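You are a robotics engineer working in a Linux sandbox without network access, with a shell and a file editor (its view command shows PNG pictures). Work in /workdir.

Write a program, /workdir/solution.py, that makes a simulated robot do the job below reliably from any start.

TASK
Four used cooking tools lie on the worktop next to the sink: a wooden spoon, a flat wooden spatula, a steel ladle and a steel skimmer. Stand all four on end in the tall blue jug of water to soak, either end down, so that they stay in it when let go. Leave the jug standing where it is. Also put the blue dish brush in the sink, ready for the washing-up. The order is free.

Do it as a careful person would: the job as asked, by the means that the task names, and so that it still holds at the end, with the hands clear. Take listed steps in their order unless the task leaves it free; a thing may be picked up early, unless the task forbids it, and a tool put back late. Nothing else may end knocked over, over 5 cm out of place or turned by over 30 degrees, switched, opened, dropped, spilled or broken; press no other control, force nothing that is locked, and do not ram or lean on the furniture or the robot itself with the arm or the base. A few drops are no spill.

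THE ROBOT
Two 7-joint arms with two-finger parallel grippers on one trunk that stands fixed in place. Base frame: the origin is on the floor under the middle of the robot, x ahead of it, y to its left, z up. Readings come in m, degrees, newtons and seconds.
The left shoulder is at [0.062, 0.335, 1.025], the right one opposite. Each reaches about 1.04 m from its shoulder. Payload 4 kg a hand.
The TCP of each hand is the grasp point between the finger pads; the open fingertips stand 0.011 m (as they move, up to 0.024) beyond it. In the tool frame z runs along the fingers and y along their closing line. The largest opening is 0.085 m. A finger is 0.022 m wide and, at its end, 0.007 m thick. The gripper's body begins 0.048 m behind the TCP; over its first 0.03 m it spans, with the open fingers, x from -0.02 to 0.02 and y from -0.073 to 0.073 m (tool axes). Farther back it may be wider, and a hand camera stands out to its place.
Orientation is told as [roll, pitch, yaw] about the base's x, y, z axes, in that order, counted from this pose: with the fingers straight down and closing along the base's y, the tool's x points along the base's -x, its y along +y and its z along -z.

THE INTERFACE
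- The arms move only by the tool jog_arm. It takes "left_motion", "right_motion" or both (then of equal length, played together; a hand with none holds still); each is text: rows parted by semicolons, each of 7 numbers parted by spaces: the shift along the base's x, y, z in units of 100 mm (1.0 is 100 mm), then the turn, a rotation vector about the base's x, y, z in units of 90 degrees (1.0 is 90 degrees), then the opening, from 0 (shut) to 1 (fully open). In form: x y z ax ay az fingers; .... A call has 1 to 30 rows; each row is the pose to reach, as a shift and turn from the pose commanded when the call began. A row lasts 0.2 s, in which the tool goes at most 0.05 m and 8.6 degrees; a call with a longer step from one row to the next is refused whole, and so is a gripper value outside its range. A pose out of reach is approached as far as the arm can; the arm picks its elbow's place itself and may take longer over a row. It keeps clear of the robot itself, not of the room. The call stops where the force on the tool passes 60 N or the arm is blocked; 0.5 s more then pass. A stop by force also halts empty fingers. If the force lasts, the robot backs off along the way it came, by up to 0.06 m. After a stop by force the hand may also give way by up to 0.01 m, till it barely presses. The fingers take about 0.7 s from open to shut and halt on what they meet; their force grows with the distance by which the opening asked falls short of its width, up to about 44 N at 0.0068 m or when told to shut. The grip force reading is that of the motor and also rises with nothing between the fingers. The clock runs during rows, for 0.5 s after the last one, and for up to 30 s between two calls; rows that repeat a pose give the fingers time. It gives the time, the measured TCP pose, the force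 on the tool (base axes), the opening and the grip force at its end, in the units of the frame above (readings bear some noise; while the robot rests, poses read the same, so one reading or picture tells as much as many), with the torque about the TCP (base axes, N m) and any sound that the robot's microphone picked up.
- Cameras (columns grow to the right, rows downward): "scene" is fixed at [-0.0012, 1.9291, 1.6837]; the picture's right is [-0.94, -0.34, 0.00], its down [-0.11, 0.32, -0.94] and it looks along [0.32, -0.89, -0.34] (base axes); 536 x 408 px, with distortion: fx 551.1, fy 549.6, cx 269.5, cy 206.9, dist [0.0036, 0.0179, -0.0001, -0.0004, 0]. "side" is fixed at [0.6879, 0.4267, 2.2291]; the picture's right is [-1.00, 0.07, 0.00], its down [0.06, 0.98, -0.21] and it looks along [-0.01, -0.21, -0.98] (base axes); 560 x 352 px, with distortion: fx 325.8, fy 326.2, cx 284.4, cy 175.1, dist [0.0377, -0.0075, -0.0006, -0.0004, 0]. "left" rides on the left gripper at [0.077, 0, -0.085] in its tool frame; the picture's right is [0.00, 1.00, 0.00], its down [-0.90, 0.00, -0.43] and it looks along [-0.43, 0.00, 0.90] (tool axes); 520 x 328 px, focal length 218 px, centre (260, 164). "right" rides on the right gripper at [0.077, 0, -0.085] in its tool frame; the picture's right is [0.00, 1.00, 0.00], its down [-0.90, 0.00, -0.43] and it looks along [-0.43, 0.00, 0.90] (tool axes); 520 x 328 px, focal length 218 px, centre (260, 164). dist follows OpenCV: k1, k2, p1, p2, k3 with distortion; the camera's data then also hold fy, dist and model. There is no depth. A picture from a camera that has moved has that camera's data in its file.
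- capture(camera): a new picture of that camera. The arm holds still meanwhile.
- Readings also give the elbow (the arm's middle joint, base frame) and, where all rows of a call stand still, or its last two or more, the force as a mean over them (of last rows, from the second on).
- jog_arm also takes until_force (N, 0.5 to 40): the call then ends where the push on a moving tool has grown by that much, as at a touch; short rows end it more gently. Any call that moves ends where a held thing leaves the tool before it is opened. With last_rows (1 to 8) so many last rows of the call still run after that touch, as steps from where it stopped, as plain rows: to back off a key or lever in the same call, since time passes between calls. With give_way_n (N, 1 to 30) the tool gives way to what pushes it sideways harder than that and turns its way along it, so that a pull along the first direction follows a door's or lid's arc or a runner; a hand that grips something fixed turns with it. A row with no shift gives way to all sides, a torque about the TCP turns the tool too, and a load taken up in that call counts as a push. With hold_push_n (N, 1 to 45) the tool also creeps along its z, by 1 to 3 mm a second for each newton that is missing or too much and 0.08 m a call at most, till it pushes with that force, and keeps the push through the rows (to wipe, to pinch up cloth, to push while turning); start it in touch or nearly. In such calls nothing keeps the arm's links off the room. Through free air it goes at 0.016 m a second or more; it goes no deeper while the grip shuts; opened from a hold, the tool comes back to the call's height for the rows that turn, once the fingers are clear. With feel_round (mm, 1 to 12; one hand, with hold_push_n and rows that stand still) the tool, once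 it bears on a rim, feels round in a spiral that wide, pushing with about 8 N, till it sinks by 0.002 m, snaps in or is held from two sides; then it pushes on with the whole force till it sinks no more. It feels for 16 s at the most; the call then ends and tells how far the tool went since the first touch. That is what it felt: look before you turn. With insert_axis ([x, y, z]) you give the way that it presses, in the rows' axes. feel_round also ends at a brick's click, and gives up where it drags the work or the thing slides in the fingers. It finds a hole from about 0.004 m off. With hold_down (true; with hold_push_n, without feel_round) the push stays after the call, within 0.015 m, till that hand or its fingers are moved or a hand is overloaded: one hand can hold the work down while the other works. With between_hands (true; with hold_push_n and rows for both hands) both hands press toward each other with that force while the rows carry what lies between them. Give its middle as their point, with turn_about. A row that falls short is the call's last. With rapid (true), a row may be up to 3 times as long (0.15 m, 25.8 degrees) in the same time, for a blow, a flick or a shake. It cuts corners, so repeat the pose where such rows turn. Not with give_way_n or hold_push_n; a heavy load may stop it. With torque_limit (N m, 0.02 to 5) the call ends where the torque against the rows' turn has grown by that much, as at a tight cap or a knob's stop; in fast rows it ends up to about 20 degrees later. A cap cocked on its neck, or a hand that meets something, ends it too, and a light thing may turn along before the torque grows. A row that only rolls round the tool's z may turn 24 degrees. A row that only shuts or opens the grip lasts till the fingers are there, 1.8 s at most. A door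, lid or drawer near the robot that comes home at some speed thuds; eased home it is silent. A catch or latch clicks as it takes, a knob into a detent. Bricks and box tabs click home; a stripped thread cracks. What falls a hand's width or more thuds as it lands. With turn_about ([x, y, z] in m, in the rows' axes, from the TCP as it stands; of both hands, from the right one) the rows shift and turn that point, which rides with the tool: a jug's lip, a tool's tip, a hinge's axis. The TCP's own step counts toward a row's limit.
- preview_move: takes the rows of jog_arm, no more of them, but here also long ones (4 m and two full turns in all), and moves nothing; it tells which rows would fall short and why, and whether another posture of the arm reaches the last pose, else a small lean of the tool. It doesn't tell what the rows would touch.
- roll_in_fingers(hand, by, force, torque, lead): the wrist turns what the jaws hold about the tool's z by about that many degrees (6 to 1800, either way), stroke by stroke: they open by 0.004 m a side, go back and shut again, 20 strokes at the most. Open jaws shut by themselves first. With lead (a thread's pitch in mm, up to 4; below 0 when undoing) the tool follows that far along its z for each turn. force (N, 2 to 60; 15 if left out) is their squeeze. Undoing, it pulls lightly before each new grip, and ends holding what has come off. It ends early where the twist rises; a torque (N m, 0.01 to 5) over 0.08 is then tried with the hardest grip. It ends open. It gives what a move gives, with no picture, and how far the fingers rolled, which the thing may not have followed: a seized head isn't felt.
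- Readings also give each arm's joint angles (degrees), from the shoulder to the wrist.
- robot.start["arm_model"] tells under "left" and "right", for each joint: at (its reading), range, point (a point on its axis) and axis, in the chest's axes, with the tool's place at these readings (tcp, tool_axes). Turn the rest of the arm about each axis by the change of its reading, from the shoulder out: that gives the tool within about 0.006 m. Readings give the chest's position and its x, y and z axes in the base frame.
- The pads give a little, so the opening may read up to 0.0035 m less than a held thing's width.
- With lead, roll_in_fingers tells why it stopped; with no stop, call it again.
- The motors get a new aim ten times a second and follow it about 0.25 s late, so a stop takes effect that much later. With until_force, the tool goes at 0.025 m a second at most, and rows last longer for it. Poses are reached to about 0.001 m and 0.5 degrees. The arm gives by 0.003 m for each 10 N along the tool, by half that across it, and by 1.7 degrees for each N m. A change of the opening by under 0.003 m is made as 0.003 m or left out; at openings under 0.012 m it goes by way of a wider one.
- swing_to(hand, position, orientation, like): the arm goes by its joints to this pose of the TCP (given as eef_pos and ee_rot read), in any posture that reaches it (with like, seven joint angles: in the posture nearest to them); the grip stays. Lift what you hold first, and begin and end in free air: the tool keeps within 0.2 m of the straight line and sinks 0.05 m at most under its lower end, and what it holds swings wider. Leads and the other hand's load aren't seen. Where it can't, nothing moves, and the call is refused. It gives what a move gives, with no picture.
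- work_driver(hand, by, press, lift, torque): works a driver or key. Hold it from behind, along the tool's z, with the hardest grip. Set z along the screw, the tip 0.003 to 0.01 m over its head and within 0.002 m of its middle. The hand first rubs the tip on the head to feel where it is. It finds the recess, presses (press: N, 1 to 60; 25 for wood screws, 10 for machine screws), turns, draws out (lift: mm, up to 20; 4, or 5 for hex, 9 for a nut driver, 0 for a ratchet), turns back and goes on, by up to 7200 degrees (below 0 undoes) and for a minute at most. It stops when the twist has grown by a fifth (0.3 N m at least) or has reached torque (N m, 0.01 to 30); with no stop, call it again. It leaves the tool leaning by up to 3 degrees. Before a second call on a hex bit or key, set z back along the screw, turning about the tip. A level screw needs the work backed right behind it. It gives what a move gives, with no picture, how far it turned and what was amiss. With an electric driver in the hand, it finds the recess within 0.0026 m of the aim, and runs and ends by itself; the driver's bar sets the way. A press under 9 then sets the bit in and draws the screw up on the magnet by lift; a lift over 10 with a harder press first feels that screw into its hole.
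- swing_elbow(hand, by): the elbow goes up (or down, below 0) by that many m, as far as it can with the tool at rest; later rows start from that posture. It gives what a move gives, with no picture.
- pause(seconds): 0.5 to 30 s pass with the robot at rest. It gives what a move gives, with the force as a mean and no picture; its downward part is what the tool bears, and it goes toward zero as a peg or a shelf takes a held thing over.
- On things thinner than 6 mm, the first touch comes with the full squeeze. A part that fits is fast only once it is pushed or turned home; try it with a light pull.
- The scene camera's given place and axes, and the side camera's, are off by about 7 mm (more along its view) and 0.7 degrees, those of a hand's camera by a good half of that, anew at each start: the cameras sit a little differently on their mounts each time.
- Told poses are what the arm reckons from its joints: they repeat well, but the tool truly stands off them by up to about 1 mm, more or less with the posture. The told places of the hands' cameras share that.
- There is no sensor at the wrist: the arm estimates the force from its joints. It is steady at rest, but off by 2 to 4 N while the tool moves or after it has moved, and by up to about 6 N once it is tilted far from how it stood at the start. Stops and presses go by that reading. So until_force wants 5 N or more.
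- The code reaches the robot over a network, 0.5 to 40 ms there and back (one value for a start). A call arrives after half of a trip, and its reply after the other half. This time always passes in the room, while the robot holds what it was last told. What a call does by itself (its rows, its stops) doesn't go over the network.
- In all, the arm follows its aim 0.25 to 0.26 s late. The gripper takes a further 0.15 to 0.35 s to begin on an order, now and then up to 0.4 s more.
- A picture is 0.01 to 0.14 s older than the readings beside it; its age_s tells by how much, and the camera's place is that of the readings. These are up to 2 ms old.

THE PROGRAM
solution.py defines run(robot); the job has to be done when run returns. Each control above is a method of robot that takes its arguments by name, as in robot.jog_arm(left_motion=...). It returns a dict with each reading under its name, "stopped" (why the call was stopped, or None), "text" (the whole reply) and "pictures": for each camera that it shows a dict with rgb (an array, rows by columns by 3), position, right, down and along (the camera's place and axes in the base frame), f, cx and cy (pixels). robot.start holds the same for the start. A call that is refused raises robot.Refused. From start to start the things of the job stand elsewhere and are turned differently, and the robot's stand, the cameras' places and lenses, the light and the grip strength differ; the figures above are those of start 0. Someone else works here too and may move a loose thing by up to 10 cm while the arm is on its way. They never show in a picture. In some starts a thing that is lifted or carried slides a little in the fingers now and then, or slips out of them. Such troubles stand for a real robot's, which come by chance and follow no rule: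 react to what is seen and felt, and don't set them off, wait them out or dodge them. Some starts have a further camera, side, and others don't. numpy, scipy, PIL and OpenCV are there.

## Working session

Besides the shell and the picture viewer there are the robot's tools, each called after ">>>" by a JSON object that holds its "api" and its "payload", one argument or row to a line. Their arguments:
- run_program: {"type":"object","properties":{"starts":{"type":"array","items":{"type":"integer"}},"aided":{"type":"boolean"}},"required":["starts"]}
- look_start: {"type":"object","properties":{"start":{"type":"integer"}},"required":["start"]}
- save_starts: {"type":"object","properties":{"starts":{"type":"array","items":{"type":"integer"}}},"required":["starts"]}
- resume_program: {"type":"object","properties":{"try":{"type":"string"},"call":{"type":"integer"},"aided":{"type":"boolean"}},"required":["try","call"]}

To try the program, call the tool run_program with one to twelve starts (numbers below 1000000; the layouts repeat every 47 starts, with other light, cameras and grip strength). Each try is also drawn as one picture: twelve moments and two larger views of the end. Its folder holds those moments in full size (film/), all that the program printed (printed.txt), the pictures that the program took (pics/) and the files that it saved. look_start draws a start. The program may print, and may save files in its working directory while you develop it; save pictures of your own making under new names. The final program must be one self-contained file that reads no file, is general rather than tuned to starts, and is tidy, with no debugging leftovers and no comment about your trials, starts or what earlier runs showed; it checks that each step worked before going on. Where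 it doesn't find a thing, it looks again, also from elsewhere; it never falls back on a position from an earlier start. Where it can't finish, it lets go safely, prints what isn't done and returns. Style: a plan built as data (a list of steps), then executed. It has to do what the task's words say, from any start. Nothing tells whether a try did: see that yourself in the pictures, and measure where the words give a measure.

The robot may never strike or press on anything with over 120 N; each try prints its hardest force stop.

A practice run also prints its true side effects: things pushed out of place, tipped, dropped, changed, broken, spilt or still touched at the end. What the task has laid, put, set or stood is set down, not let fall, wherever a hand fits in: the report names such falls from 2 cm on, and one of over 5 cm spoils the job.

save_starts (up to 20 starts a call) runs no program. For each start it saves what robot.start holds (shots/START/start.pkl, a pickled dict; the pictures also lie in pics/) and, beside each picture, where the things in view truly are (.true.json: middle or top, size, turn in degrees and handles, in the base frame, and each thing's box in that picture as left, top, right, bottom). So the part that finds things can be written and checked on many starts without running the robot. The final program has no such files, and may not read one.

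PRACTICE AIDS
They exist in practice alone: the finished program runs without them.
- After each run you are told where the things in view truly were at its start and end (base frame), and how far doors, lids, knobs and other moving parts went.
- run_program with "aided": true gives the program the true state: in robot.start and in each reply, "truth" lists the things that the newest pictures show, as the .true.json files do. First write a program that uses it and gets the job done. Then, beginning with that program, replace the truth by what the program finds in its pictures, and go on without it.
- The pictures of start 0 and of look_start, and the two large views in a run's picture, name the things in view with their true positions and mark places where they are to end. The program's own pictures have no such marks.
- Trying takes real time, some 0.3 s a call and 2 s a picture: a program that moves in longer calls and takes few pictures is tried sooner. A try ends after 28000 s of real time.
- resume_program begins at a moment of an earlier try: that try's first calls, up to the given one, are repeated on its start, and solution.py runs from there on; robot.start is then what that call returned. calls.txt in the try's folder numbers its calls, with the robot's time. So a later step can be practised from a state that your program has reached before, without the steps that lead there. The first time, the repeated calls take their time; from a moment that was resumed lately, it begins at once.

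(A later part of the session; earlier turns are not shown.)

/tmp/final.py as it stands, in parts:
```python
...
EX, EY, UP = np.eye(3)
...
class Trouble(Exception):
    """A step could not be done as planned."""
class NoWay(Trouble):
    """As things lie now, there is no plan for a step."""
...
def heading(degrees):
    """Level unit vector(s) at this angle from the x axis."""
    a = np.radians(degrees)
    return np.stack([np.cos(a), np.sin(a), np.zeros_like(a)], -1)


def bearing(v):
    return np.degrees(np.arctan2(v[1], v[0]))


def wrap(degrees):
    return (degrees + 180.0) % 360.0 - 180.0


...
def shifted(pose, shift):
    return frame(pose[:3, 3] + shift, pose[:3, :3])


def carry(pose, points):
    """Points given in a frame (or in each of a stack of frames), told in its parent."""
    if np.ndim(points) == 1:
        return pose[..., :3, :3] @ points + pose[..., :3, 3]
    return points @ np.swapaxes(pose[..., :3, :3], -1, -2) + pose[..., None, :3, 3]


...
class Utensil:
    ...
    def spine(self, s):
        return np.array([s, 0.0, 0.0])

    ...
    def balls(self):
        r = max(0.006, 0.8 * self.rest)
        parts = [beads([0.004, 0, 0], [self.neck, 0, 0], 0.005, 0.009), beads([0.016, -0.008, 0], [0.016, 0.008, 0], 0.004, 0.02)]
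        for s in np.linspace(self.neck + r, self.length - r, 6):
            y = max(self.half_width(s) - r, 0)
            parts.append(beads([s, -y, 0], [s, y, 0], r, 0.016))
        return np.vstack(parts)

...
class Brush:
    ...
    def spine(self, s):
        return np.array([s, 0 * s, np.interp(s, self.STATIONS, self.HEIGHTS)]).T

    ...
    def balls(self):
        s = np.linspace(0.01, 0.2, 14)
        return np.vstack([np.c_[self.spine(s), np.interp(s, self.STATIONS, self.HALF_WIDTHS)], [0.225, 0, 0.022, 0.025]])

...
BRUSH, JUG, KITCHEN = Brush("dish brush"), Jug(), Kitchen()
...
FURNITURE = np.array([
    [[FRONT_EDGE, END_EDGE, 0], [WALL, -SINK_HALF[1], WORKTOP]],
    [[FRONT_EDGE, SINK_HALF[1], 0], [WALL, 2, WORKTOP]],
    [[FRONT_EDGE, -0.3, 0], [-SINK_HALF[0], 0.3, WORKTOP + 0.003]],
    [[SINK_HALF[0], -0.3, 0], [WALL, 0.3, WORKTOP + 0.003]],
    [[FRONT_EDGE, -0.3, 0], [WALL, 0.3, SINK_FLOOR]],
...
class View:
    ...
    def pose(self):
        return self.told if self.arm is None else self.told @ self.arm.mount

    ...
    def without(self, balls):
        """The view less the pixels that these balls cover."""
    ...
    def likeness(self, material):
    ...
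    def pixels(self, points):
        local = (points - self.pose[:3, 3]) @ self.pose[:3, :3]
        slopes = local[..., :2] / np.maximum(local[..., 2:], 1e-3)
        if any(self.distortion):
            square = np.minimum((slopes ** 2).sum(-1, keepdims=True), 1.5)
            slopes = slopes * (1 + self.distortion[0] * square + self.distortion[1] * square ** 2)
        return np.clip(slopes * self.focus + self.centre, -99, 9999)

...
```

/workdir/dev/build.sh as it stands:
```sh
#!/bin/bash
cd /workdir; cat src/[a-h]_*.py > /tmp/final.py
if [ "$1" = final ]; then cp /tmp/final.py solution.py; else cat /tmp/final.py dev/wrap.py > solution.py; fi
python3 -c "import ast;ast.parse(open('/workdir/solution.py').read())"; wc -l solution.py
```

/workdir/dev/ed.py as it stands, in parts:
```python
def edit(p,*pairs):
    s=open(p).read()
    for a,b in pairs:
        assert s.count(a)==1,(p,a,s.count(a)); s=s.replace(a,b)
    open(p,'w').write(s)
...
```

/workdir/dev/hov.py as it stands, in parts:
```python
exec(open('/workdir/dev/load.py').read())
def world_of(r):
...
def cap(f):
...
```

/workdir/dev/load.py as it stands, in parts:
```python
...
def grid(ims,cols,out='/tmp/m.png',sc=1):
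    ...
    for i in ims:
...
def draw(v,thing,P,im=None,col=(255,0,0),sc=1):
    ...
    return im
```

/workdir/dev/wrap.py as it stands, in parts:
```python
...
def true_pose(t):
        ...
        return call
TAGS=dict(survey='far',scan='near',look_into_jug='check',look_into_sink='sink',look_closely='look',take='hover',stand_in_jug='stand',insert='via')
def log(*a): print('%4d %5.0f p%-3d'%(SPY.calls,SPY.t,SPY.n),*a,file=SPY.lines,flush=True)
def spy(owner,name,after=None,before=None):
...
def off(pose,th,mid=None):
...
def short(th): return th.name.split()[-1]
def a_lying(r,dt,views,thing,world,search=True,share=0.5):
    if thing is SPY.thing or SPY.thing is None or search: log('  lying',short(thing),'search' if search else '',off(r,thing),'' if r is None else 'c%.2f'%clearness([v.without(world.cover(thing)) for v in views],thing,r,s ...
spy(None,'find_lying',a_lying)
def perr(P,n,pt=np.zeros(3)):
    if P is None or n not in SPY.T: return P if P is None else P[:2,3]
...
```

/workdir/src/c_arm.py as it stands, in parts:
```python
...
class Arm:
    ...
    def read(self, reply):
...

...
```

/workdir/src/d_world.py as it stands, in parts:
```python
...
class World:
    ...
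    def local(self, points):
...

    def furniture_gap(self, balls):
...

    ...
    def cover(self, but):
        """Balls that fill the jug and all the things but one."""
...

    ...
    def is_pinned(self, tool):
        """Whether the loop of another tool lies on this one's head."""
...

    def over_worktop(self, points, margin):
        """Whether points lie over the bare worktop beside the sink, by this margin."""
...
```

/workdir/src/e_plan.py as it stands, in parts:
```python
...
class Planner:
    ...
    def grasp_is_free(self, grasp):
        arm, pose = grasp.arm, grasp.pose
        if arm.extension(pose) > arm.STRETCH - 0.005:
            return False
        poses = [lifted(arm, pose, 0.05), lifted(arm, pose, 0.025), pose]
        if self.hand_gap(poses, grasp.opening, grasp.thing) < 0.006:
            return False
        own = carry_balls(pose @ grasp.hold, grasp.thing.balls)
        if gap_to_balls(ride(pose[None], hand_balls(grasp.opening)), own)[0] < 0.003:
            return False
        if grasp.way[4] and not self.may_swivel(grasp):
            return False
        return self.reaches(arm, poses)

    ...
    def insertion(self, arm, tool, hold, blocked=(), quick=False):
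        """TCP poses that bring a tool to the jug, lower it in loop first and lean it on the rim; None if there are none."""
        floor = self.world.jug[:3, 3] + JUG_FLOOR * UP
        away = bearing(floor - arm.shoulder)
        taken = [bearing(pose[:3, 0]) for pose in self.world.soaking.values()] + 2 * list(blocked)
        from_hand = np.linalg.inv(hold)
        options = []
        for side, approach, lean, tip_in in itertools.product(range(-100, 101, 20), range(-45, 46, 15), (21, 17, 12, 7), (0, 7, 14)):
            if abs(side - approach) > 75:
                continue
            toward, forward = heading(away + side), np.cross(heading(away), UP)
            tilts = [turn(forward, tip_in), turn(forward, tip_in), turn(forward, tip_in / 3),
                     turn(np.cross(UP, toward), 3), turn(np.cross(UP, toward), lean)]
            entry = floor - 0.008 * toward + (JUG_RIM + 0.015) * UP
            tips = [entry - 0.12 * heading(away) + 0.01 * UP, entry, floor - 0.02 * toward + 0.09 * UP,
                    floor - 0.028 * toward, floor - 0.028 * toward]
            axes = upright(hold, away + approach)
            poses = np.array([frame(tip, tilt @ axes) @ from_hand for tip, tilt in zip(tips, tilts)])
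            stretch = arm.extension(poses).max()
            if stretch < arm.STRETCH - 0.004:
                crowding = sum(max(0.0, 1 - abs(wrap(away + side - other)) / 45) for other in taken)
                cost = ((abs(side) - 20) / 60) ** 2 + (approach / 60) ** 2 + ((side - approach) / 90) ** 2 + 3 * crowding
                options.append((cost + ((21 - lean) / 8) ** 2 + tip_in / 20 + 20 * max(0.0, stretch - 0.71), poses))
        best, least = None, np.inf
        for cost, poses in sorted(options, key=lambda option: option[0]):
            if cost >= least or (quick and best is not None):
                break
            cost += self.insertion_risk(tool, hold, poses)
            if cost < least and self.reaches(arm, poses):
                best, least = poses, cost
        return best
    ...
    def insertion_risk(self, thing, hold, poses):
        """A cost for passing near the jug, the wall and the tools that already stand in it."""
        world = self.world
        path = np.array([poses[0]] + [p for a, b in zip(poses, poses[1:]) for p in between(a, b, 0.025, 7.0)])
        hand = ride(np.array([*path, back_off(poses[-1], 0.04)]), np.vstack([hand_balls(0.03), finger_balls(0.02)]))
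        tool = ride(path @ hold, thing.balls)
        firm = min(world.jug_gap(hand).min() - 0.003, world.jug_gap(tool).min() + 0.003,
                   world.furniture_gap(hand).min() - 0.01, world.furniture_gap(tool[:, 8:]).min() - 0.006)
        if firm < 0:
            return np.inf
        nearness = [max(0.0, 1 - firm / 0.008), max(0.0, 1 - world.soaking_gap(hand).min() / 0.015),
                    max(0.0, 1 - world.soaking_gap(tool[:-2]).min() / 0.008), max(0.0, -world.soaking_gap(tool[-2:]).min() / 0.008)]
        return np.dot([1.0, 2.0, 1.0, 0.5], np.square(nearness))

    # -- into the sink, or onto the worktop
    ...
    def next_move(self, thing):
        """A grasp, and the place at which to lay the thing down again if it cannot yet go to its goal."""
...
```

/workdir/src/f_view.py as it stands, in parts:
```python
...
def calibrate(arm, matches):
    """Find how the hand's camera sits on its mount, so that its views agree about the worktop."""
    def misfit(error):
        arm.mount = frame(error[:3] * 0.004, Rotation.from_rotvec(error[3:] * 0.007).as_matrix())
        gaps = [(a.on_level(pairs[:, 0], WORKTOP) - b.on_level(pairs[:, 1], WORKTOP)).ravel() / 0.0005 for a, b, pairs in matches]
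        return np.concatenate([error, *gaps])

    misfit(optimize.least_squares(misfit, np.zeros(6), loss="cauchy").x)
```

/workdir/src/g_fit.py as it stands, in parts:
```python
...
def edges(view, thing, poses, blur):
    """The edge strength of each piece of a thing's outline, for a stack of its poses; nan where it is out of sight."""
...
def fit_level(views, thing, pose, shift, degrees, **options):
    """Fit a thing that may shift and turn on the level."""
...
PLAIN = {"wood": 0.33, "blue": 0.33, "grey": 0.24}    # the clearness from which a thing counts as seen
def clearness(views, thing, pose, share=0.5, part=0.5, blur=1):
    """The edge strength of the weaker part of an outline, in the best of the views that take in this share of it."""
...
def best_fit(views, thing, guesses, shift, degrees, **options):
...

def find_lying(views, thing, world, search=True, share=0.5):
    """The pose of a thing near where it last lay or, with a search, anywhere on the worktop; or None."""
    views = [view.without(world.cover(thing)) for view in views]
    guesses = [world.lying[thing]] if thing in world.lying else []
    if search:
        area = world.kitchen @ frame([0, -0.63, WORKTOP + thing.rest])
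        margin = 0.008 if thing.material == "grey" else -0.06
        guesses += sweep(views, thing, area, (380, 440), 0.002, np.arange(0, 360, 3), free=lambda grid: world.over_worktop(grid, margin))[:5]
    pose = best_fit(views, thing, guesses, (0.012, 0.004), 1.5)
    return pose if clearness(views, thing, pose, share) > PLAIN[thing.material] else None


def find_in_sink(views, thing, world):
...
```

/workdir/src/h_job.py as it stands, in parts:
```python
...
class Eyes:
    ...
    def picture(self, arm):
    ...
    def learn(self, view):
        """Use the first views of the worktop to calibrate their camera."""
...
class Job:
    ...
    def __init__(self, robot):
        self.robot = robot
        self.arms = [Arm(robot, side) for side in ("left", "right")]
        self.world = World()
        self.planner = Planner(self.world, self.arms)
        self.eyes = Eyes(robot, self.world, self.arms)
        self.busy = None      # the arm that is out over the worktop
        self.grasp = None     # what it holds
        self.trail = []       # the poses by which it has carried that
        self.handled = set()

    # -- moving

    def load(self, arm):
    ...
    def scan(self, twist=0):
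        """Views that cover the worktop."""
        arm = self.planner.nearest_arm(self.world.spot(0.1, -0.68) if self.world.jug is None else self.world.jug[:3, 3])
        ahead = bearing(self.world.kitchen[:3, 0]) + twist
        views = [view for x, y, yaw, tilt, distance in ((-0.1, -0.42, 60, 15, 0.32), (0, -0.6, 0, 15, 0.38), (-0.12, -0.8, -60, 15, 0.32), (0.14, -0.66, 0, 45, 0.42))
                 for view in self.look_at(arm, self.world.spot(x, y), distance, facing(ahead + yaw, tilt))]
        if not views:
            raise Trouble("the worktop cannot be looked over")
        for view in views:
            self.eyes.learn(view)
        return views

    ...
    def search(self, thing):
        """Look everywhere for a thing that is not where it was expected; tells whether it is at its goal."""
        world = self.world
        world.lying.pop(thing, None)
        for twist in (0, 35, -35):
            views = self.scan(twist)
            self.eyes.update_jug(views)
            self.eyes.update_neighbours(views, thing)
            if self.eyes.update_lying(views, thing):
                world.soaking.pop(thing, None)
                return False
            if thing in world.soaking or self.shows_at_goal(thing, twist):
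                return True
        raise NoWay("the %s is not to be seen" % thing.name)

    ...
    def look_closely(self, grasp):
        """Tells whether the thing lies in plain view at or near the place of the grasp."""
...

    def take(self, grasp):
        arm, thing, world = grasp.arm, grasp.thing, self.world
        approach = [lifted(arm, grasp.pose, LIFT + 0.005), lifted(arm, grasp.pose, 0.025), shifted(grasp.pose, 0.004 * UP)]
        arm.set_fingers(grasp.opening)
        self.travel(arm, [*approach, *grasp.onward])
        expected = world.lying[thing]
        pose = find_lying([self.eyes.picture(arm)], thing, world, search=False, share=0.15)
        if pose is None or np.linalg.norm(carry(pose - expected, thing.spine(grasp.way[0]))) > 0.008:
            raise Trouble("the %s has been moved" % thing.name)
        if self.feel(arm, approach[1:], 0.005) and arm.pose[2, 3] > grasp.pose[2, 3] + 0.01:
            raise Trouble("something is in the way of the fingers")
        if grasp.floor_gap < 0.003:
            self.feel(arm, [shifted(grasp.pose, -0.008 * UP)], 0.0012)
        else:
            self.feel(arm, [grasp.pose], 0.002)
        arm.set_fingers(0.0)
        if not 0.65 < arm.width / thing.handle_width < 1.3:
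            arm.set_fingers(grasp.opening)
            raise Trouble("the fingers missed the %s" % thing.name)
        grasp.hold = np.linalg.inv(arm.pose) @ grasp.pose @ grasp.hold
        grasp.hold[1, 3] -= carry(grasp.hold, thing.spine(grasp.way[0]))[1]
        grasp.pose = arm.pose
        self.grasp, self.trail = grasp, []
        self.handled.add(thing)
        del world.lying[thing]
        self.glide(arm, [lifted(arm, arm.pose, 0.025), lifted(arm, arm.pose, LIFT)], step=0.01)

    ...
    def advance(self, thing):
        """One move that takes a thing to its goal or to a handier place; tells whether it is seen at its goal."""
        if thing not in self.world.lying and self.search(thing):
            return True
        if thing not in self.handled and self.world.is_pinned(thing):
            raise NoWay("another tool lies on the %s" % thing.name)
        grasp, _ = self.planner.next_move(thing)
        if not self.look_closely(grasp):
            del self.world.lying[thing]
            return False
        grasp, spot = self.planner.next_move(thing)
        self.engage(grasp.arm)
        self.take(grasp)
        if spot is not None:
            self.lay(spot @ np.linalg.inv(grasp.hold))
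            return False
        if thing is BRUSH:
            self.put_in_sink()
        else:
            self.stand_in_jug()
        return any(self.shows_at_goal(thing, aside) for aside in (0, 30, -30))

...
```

```bash
cd /workdir && cat > /tmp/t.py <<'EOF'
exec(open('/workdir/dev/hov.py').read())
ims=[]
for f in sorted(glob.glob('/workdir/runs/012_start0/cap_02[1-4]*.pkl')):
    v,w,th=cap(f); im=v.rgb.copy(); vv=v.without(w.cover(th))
    im[vv.hidden]=im[vv.hidden]*0.6
    if th in w.lying:
        P=w.lying[th]; draw(v,th,P,im); print(f,np.isfinite(edges(vv,th,P[None],1)[0]).mean())
    ims.append(im)
grid(ims,2)
EOF
python3 /tmp/t.py
```

```text
/workdir/runs/012_start0/cap_021_look_spatula.pkl 0.7027027027027027
/workdir/runs/012_start0/cap_022_hover_spatula.pkl 0.3783783783783784
/workdir/runs/012_start0/cap_023_look_spatula.pkl 0.8648648648648649
```

View /tmp/m.png

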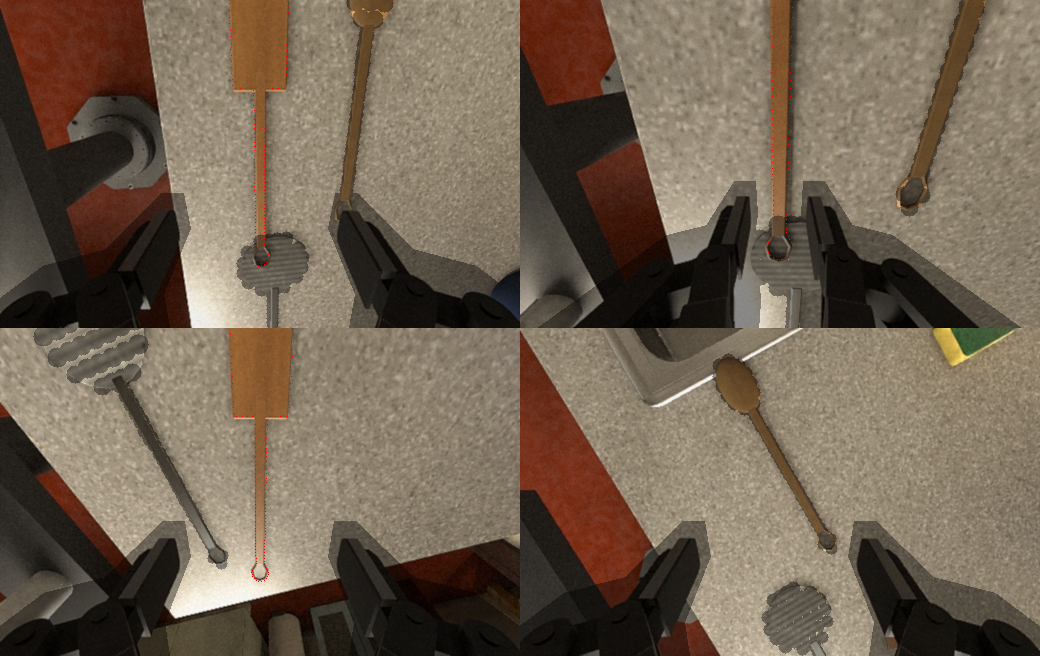

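```bash
cd /workdir && cat > /tmp/t.py <<'EOF'
exec(open('/workdir/dev/hov.py').read())
v,w,th=cap('/workdir/runs/012_start0/cap_023_look_spatula.pkl'); P=w.lying[th]; vv=v.without(w.cover(th))
for b in (1,2): print(edges(vv,th,P[None],b)[0].round(2))
pts=carry(P,np.outer(np.arange(0.04,0.32,0.02),EX)); px=np.rint(v.pixels(pts)).astype(int).clip(0,[519,327])
for u,r in px: print(v.rgb[r,u],round(v.warmth[r,u],2),round(v.redness[r,u],2),round(v.likeness('wood')[r,u],2), v.rgb[r,u+12])
ims=[]
for f in sorted(glob.glob('/workdir/runs/012_start5/cap_0*.pkl'))[:12]:
    v,w,th=cap(f); im=v.rgb.copy(); print(f[-18:],v.r['mounts']['left'][:3,3],v.r['mounts']['right'][:3,3],Rotation.from_matrix(v.arm.mount[:3,:3]).as_rotvec(degrees=True))
    if w.kitchen is not None: draw(v,KITCHEN,w.kitchen,im)
    ims.append(im)
grid(ims,3,sc=0.8)
v,w,th=cap('/workdir/runs/012_start5/cap_014_near_brush.pkl'); print(v.arm.mount,Rotation.from_matrix(v.arm.mount[:3,:3]).as_rotvec(degrees=True))
EOF
python3 /tmp/t.py
```

```text
[0.11 0.13 0.22 0.35 0.55 0.46 0.42 0.56 0.53 0.49 0.7  0.7  0.67 0.67 0.63 0.54 0.4  0.24 0.13 0.05 0.06 0.01 0.04 0.09 0.72 0.47 0.48 0.41  nan  nan  nan  nan  nan 0.64 0.65 0.66 0.72]
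[0.09 0.19 0.35 0.5  0.64 0.63 0.64 0.69 0.69 0.69 0.77 0.77 0.75 0.74 0.72 0.67 0.58 0.38 0.2  0.07 0.03 0.02 0.09 0.08 0.8  0.68 0.67 0.64  nan  nan  nan  nan  nan 0.75 0.76 0.76 0.81]
[204 170 136] 0.16 0.09 0.29 [206 190 168]
[194 160 127] 0.17 0.1 0.38 [192 178 158]
[181 144 108] 0.26 0.14 0.75 [192 180 159]
[168 131  95] 0.3 0.15 1.0 [183 169 147]
[162 119  87] 0.35 0.21 1.0 [152 142 122]
[152 112  74] 0.43 0.2 1.0 [163 149 130]
[143 101  66] 0.48 0.24 1.0 [156 141 119]
[139  95  56] 0.59 0.27 1.0 [152 140 120]
[138  94  54] 0.62 0.27 1.0 [158 143 123]
[134  88  44] 0.76 0.3 1.0 [140 125 106]
[143  90  50] 0.71 0.35 1.0 [137  89  44]
[131  82  44] 0.74 0.35 1.0 [138  90  47]
[133  85  41] 0.81 0.33 1.0 [140  92  53]
[138  89  45] 0.77 0.32 1.0 [136  87  45]
[138  88  47] 0.73 0.33 1.0 [139  90  47]
t5/cap_001_far.pkl [0. 0. 0.] [0. 0. 0.] [0. 0. 0.]
t5/cap_002_far.pkl [0. 0. 0.] [0. 0. 0.] [0. 0. 0.]
t5/cap_003_far.pkl [0. 0. 0.] [0. 0. 0.] [0. 0. 0.]
t5/cap_004_far.pkl [0. 0. 0.] [0. 0. 0.] [0. 0. 0.]
t5/cap_005_far.pkl [0. 0. 0.] [0. 0. 0.] [0. 0. 0.]
t5/cap_006_far.pkl [0. 0. 0.] [0. 0. 0.] [0. 0. 0.]
t5/cap_007_far.pkl [0. 0. 0.] [0. 0. 0.] [0. 0. 0.]
t5/cap_008_far.pkl [0. 0. 0.] [0. 0. 0.] [0. 0. 0.]
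5/cap_009_near.pkl [0.001 0.456 0.174] [-0.002  0.001  0.001] [-0.243 -0.189  0.172]
5/cap_010_near.pkl [0.001 0.456 0.174] [-0.002  0.001  0.001] [-0.243 -0.189  0.172]
5/cap_011_near.pkl [0.001 0.456 0.174] [-0.002  0.001  0.001] [-0.243 -0.189  0.172]
5/cap_012_near.pkl [0.001 0.456 0.174] [-0.002  0.001  0.001] [-0.243 -0.189  0.172]
[[ 1.    -0.003 -0.003  0.001]
 [ 0.003  1.     0.004  0.456]
 [ 0.003 -0.004  1.     0.174]
 [ 0.     0.     0.     1.   ]] [-0.243 -0.189  0.172]
```

View /tmp/m.png

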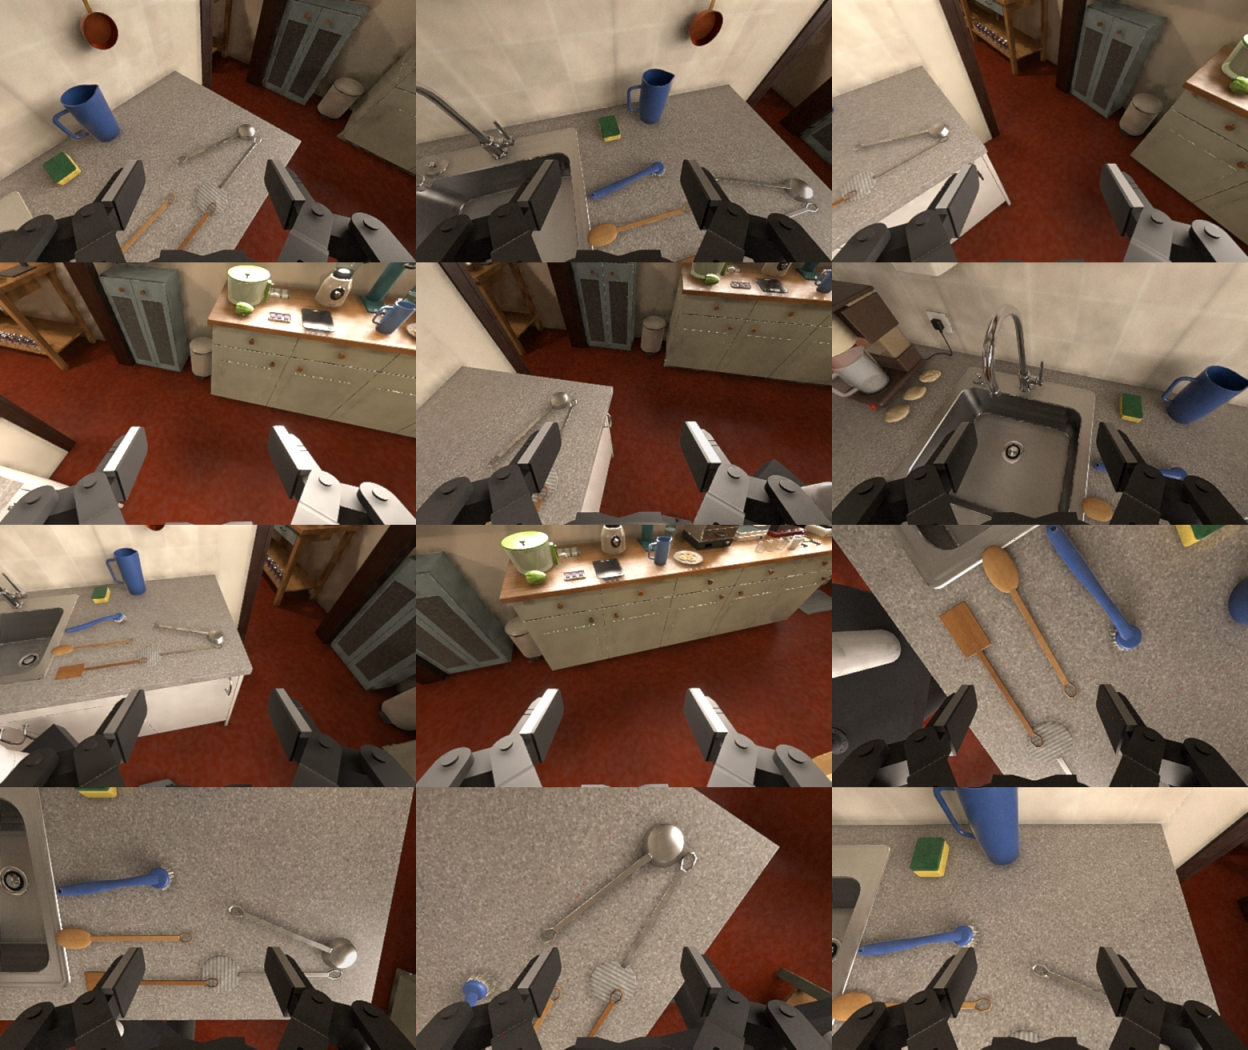

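```bash
cd /workdir && cat > /tmp/t.py <<'EOF'
exec(open('/workdir/dev/hov.py').read())
rng=np.random.default_rng(0); R={}
seen=set()
for f in sorted(glob.glob('/workdir/runs/01[12]_*/cap_*look*.pkl')+glob.glob('/workdir/runs/01[12]_*/cap_*hover*.pkl')):
    v,w,th=cap(f); kind=f.split('_')[-2]; key=(f.split('/')[3],kind,th.name,tuple(v.pose[:3,3].round(2)))
    if key in seen or th not in w.lying: continue
    seen.add(key); P=w.lying[th]; vv=v.without(w.cover(th))
    if np.linalg.norm((np.array(v.truth[th.name]['centre'])-carry(P,th.length/2*EX))[:2])>0.015: continue
    def m(P):
        Q=best_fit([vv],th,[P],(0.012,0.004),1.5)
        return Q,[float(clearness([vv],th,Q,0.15,p,b)) for p,b in ((0.5,1),(0.5,2),(0.5,3),(0.75,2),(0.75,3),(1,2),(1,3))]
    Q0,c=m(P); R.setdefault((kind,th.material,'true'),[]).append(c)
    for k in range(8):
        d=heading(rng.uniform(0,360))*rng.uniform(0.02,0.1)
        Q,c=m(shifted(P,d))
        if np.linalg.norm(carry(Q-Q0,th.spine(0.2)))>0.008 and w.over_worktop(carry(Q,th.balls[:,:3]),-0.02).all(): R.setdefault((kind,th.material,'false' if abs(d@P[:3,1])>0.02 else 'along'),[]).append(c)
for k in sorted(R):
    a=np.array(R[k]); print(k,len(a),(a.min(0) if k[2]=='true' else a.max(0)).round(2),np.percentile(a,15 if k[2]=='true' else 85,axis=0).round(2))
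EOF
python3 /tmp/t.py
```

```text
('hover', 'blue', 'along') 5 [0.41 0.59 0.67 0.63 0.7  0.66 0.72] [0.24 0.36 0.45 0.48 0.55 0.55 0.61]
('hover', 'blue', 'false') 43 [0.11 0.09 0.1  0.21 0.26 0.3  0.35] [0.04 0.04 0.03 0.15 0.1  0.23 0.2 ]
('hover', 'blue', 'true') 8 [0.32 0.58 0.67 0.63 0.7  0.67 0.72] [0.35 0.6  0.68 0.65 0.71 0.68 0.73]
('hover', 'grey', 'along') 14 [0.25 0.29 0.36 0.38 0.45 0.46 0.53] [0.21 0.26 0.27 0.37 0.36 0.46 0.44]
('hover', 'grey', 'false') 80 [0.27 0.34 0.39 0.41 0.45 0.5  0.5 ] [0.19 0.24 0.25 0.31 0.34 0.39 0.42]
('hover', 'grey', 'true') 13 [0.27 0.31 0.3  0.41 0.4  0.49 0.48] [0.36 0.39 0.4  0.47 0.47 0.54 0.54]
('hover', 'wood', 'along') 19 [0.4  0.5  0.55 0.57 0.61 0.61 0.65] [0.3  0.39 0.42 0.48 0.51 0.54 0.57]
('hover', 'wood', 'false') 77 [0.13 0.21 0.33 0.3  0.46 0.4  0.54] [0.03 0.03 0.03 0.14 0.14 0.25 0.25]
('hover', 'wood', 'true') 16 [0.25 0.35 0.4  0.47 0.51 0.55 0.59] [0.28 0.39 0.44 0.5  0.54 0.57 0.6 ]
('look', 'blue', 'along') 10 [0.42 0.52 0.57 0.6  0.64 0.64 0.67] [0.32 0.44 0.5  0.55 0.59 0.6  0.64]
('look', 'blue', 'false') 36 [0.2  0.34 0.47 0.47 0.57 0.55 0.62] [0.   0.   0.   0.13 0.11 0.23 0.21]
('look', 'blue', 'true') 8 [0.46 0.66 0.71 0.68 0.74 0.71 0.75] [0.53 0.68 0.72 0.71 0.74 0.72 0.75]
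('look', 'grey', 'along') 24 [0.29 0.31 0.39 0.4  0.46 0.47 0.52] [0.24 0.29 0.34 0.37 0.43 0.46 0.5 ]
('look', 'grey', 'false') 74 [0.24 0.29 0.33 0.38 0.4  0.45 0.47] [0.19 0.21 0.21 0.28 0.3  0.36 0.37]
('look', 'grey', 'true') 13 [0.32 0.34 0.36 0.42 0.43 0.49 0.49] [0.35 0.39 0.38 0.46 0.45 0.52 0.52]
('look', 'wood', 'along') 23 [0.44 0.5  0.52 0.57 0.6  0.62 0.65] [0.36 0.42 0.44 0.52 0.55 0.58 0.6 ]
('look', 'wood', 'false') 63 [0.05 0.05 0.06 0.15 0.13 0.24 0.22] [0.   0.   0.   0.01 0.01 0.12 0.12]
('look', 'wood', 'true') 17 [0.29 0.34 0.35 0.47 0.49 0.55 0.57] [0.39 0.48 0.5  0.56 0.58 0.62 0.63]
```

```bash
cd /workdir && cat > /tmp/t.py <<'EOF'
exec(open('/workdir/dev/hov.py').read())
for d in sorted(glob.glob('/workdir/runs/01[12]_*')):
    last=None
    for f in sorted(glob.glob(d+'/cap_*.pkl')):
        r=pickle.load(open(f,'rb')); t=r['truth'].get('small copper pan')
        if t and t['centre']!=last:
            K=true_pose(r['truth']['sink bowl inside']); last=t['centre']; print(f[14:],carry(np.linalg.inv(K),np.array(t['centre'])),t.get('size'),t.get('yaw'),t.get('tilt'))
print(t)
v,w,th=cap('/workdir/runs/012_start0/cap_020_check_ladle.pkl'); print(w.local(w.jug[:3,3]), bearing(w.kitchen[:3,0]))
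ims=[]
for f in sorted(glob.glob('/workdir/runs/012_start0/cap_0[12]*_ladle.pkl'))[-3:]+['/workdir/runs/012_start0/cap_008_near.pkl']:
    v,w,th=cap(f); im=v.rgb.copy()
    for b in FURNITURE[8:10]:
        c=np.array(list(itertools.product(*b.T)))
        for p in v.pixels(carry(w.kitchen,c)): cv2.circle(im,tuple(np.rint(p).astype(int).tolist()),2,(0,255,0),-1)
    ims.append(im)
grid(ims,2)
EOF
python3 /tmp/t.py
```

```text
011_start2/cap_006_near.pkl [ 0.318 -0.72   1.318] [0.1, 0.03, 0.34] -90.0 0
012_start0/cap_006_near.pkl [ 0.318 -0.72   1.318] [0.1, 0.03, 0.34] -90.0 0
012_start0/cap_020_check_ladle.pkl [ 0.325 -0.72   1.318] [0.1, 0.03, 0.34] -102.0 0
012_start0/cap_078_check_skimmer.pkl [ 0.332 -0.72   1.318] [0.1, 0.03, 0.34] -102.0 1
012_start1/cap_006_near.pkl [ 0.318 -0.72   1.318] [0.1, 0.03, 0.34] -90.0 0
012_start17/cap_006_near.pkl [ 0.318 -0.72   1.318] [0.1, 0.03, 0.34] -90.0 0
012_start4/cap_006_near.pkl [ 0.318 -0.72   1.318] [0.1, 0.03, 0.34] -90.0 0
012_start5/cap_010_near.pkl [ 0.318 -0.72   1.318] [0.1, 0.03, 0.34] -45.0 0
012_start9/cap_006_near.pkl [ 0.318 -0.72   1.318] [0.1, 0.03, 0.34] -135.0 0
{'name': 'small copper pan', 'centre': [0.605, -1.001, 1.318], 'size': [0.1, 0.03, 0.34], 'yaw': -135.0, 'tilt': 0, 'foot_top_z': [1.149, 1.488]}
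[ 0.245 -0.745  0.9  ] 0.29175006306289
```

View /tmp/m.png

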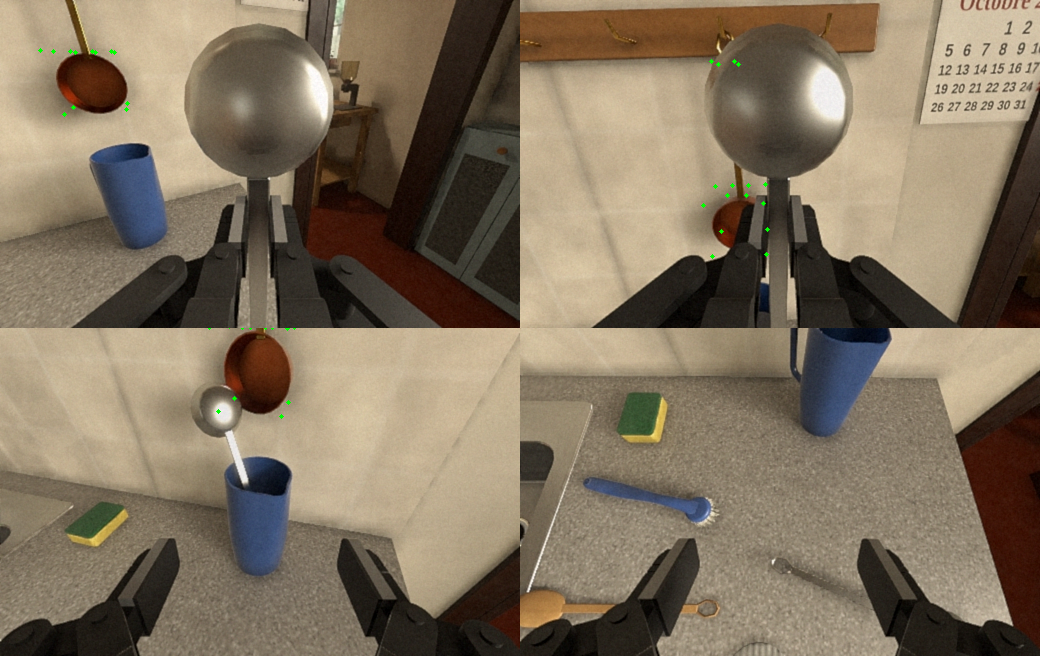

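```bash
cd /workdir && cat > /tmp/e.py <<'EOF'
exec(open('dev/ed.py').read())
edit('src/f_view.py',('np.zeros(6), loss="cauchy").x)','np.zeros(6), bounds=(-3, 3), loss="cauchy").x)'))
edit('src/g_fit.py',
('def find_lying(views, thing, world, search=True, share=0.5):','def find_lying(views, thing, world, search=True):'),
('''    return pose if clearness(views, thing, pose, share) > PLAIN[thing.material] else None

''','''    return pose if clearness(views, thing, pose) > PLAIN[thing.material] else None


def still_lies(view, thing, world, station):
    """Whether a view from close over a thing shows this station of its handle where it is expected."""
    views, expected = [view.without(world.cover(thing))], world.lying[thing]
    pose, _ = fit_level(views, thing, expected, (0.012, 0.004), 1.5, blurs=(3, 3, 2, 2, 2))
    shift = np.linalg.norm(carry(pose - expected, thing.spine(station)))
    return shift < 0.008 and clearness(views, thing, pose, 0.15, blur=3) > 0.27

'''))
edit('src/h_job.py',
('''        self.handled = set()
''','''        self.handled = set()
        self.doubted = []     # places of grasps that were given up at the last look
'''),
('''        if not views:
            return True
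        self.eyes.learn(views[0])''','''        if not views:
            return False
        self.eyes.learn(views[0])'''),
('''    def take(self, grasp):
        arm, thing, world = grasp.arm, grasp.thing, self.world
''','''    def confirm(self, grasp):
        """A last look from just over the thing. A place that has been found anew is not doubted twice."""
        place = grasp.pose[:3, 3]
        if any(np.linalg.norm(place - other) < 0.008 for other in self.doubted):
            return
        if not still_lies(self.eyes.picture(grasp.arm), grasp.thing, self.world, grasp.way[0]):
            self.doubted.append(place)
            raise Trouble("the %s is not where it was" % grasp.thing.name)

    def take(self, grasp):
        arm, thing, world = grasp.arm, grasp.thing, self.world
'''),
('''        expected = world.lying[thing]
        pose = find_lying([self.eyes.picture(arm)], thing, world, search=False, share=0.15)
        if pose is None or np.linalg.norm(carry(pose - expected, thing.spine(grasp.way[0]))) > 0.008:
            raise Trouble("the %s has been moved" % thing.name)
''','''        self.confirm(grasp)
'''),
('''                world.soaking.pop(thing, None)
                return False
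''','''                return False
'''),
('''        if thing not in self.world.lying and self.search(thing):
            return True
        if thing not in self.handled and self.world.is_pinned(thing):
            raise NoWay("another tool lies on the %s" % thing.name)
        grasp, _ = self.planner.next_move(thing)
        if not self.look_closely(grasp):
            del self.world.lying[thing]
            return False
''','''        world = self.world
        lost = thing not in world.lying
        if lost and self.search(thing):
            return True
        if thing not in self.handled and world.is_pinned(thing):
            raise NoWay("another tool lies on the %s" % thing.name)
        grasp, _ = self.planner.next_move(thing)
        if not self.look_closely(grasp) and (thing in world.soaking or not lost):
            del world.lying[thing]
            return thing in world.soaking
        world.soaking.pop(thing, None)
'''))
edit('src/e_plan.py',
('range(-100, 101, 20), range(-45, 46, 15)','range(-120, 121, 20), range(-45, 46, 15)'),
('if abs(side - approach) > 75:','if abs(side - approach) > 95:'),
('''                cost = ((abs(side) - 20) / 60) ** 2 + (approach / 60) ** 2 + ((side - approach) / 90) ** 2 + 3 * crowding
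''','''                head = np.append(floor + 0.07 * toward + 0.265 * UP, tool.head_width / 2)
                crowding += 2 * np.clip(1 - self.world.furniture_gap(head[None]) / 0.015, 0, 2)
                cost = ((abs(side) - 20) / 60) ** 2 + (approach / 60) ** 2 + ((side - approach) / 90) ** 2 + 3 * crowding
'''))
edit('dev/wrap.py',("search=True,share=0.5):","search=True):"),("thing,r,share),","thing,r),"),("take='hover'","confirm='hover'"),
("spy(None,'find_lying',a_lying)","spy(None,'find_lying',a_lying)\nspy(None,'still_lies',lambda r,dt,v,t,w,s: log('  still',r,off(w.lying[t],t)))"))
EOF
python3 /tmp/e.py && dev/build.sh && cat dev/plantest.py | head -30
```

```text
1786 solution.py
exec(open('/workdir/dev/load.py').read())
for i in map(int,sys.argv[1:]):
    r=fake(i); T=truth_of(i)
    arms=[Arm(r,'left'),Arm(r,'right')]; w=World(); w.kitchen=true_pose(T['sink bowl inside']); w.jug=true_pose(T['enamel jug'])
    w.lying={th:true_pose(T[n]) for n,th in BYNAME.items()}; P=Planner(w,arms)
    for a in arms:
        s=np.sign(a.shoulder[1]); a.pose=frame(a.shoulder*[1,1,0]+0.38*heading(25.*s)+1.33*UP,facing(25*s,62)); a.joints=P.postures(a,[a.pose])[0]
    out=[]; t0=time.time()
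    for th in (BRUSH,SPATULA,LADLE,SKIMMER,SPOON):
        s=th.name.split()[-1]+':'
        try:
            for k in range(3):
                g,pose=P.next_move(th); s+=' %s(%.2f %d p%d r%d s%d)'%(g.arm.side[0],*g.way)
                if pose is None: break
                w.lying[th]=pose; s+='>'
            del w.lying[th]
            if th is not BRUSH:
                st=g.onward[-1]; s+=' st%s a%d'%(w.local(st[:3,3]).round(2),wrap(bearing(w.jug[:3,3]-carry(st,CAMERA_PLACE))-bearing(st[:3,2])))
                ps=P.insertion(g.arm,th,g.hold); fin=ps[-1]@g.hold; d=heading(bearing(fin[:3,0]))
                ch=P.postures(g.arm,[g.pose,*g.onward]); keep=g.arm.joints; g.arm.joints=ch[-1]; c2=P.postures(g.arm,ps); rt=P.route(g.arm,c2[0],carry_balls(g.hold,th.balls)); g.arm.joints=keep
                s+=' rt%s dq%d'%(rt and len(rt),np.abs(c2[0]-ch[-1]).max())
                s+=' [a%d l%d r%.1f]'%(wrap(bearing(d)-bearing(w.jug[:3,3]-g.arm.shoulder)),round(np.degrees(np.arccos(fin[2,0]))),P.insertion_risk(th,g.hold,ps))
                w.soaking[th]=leaning(w.jug,np.array([[bearing(d),0,bearing(fin[:3,2])]]))[0]
        except Trouble as e: s+=' FAIL'; w.lying.pop(th,None)
        out.append(s)
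    print(i,'r=%.2f'%min(np.linalg.norm((w.jug[:3,3]-a.shoulder)[:2]) for a in arms),'%.0fs'%(time.time()-t0),' | '.join(out),flush=True)
```

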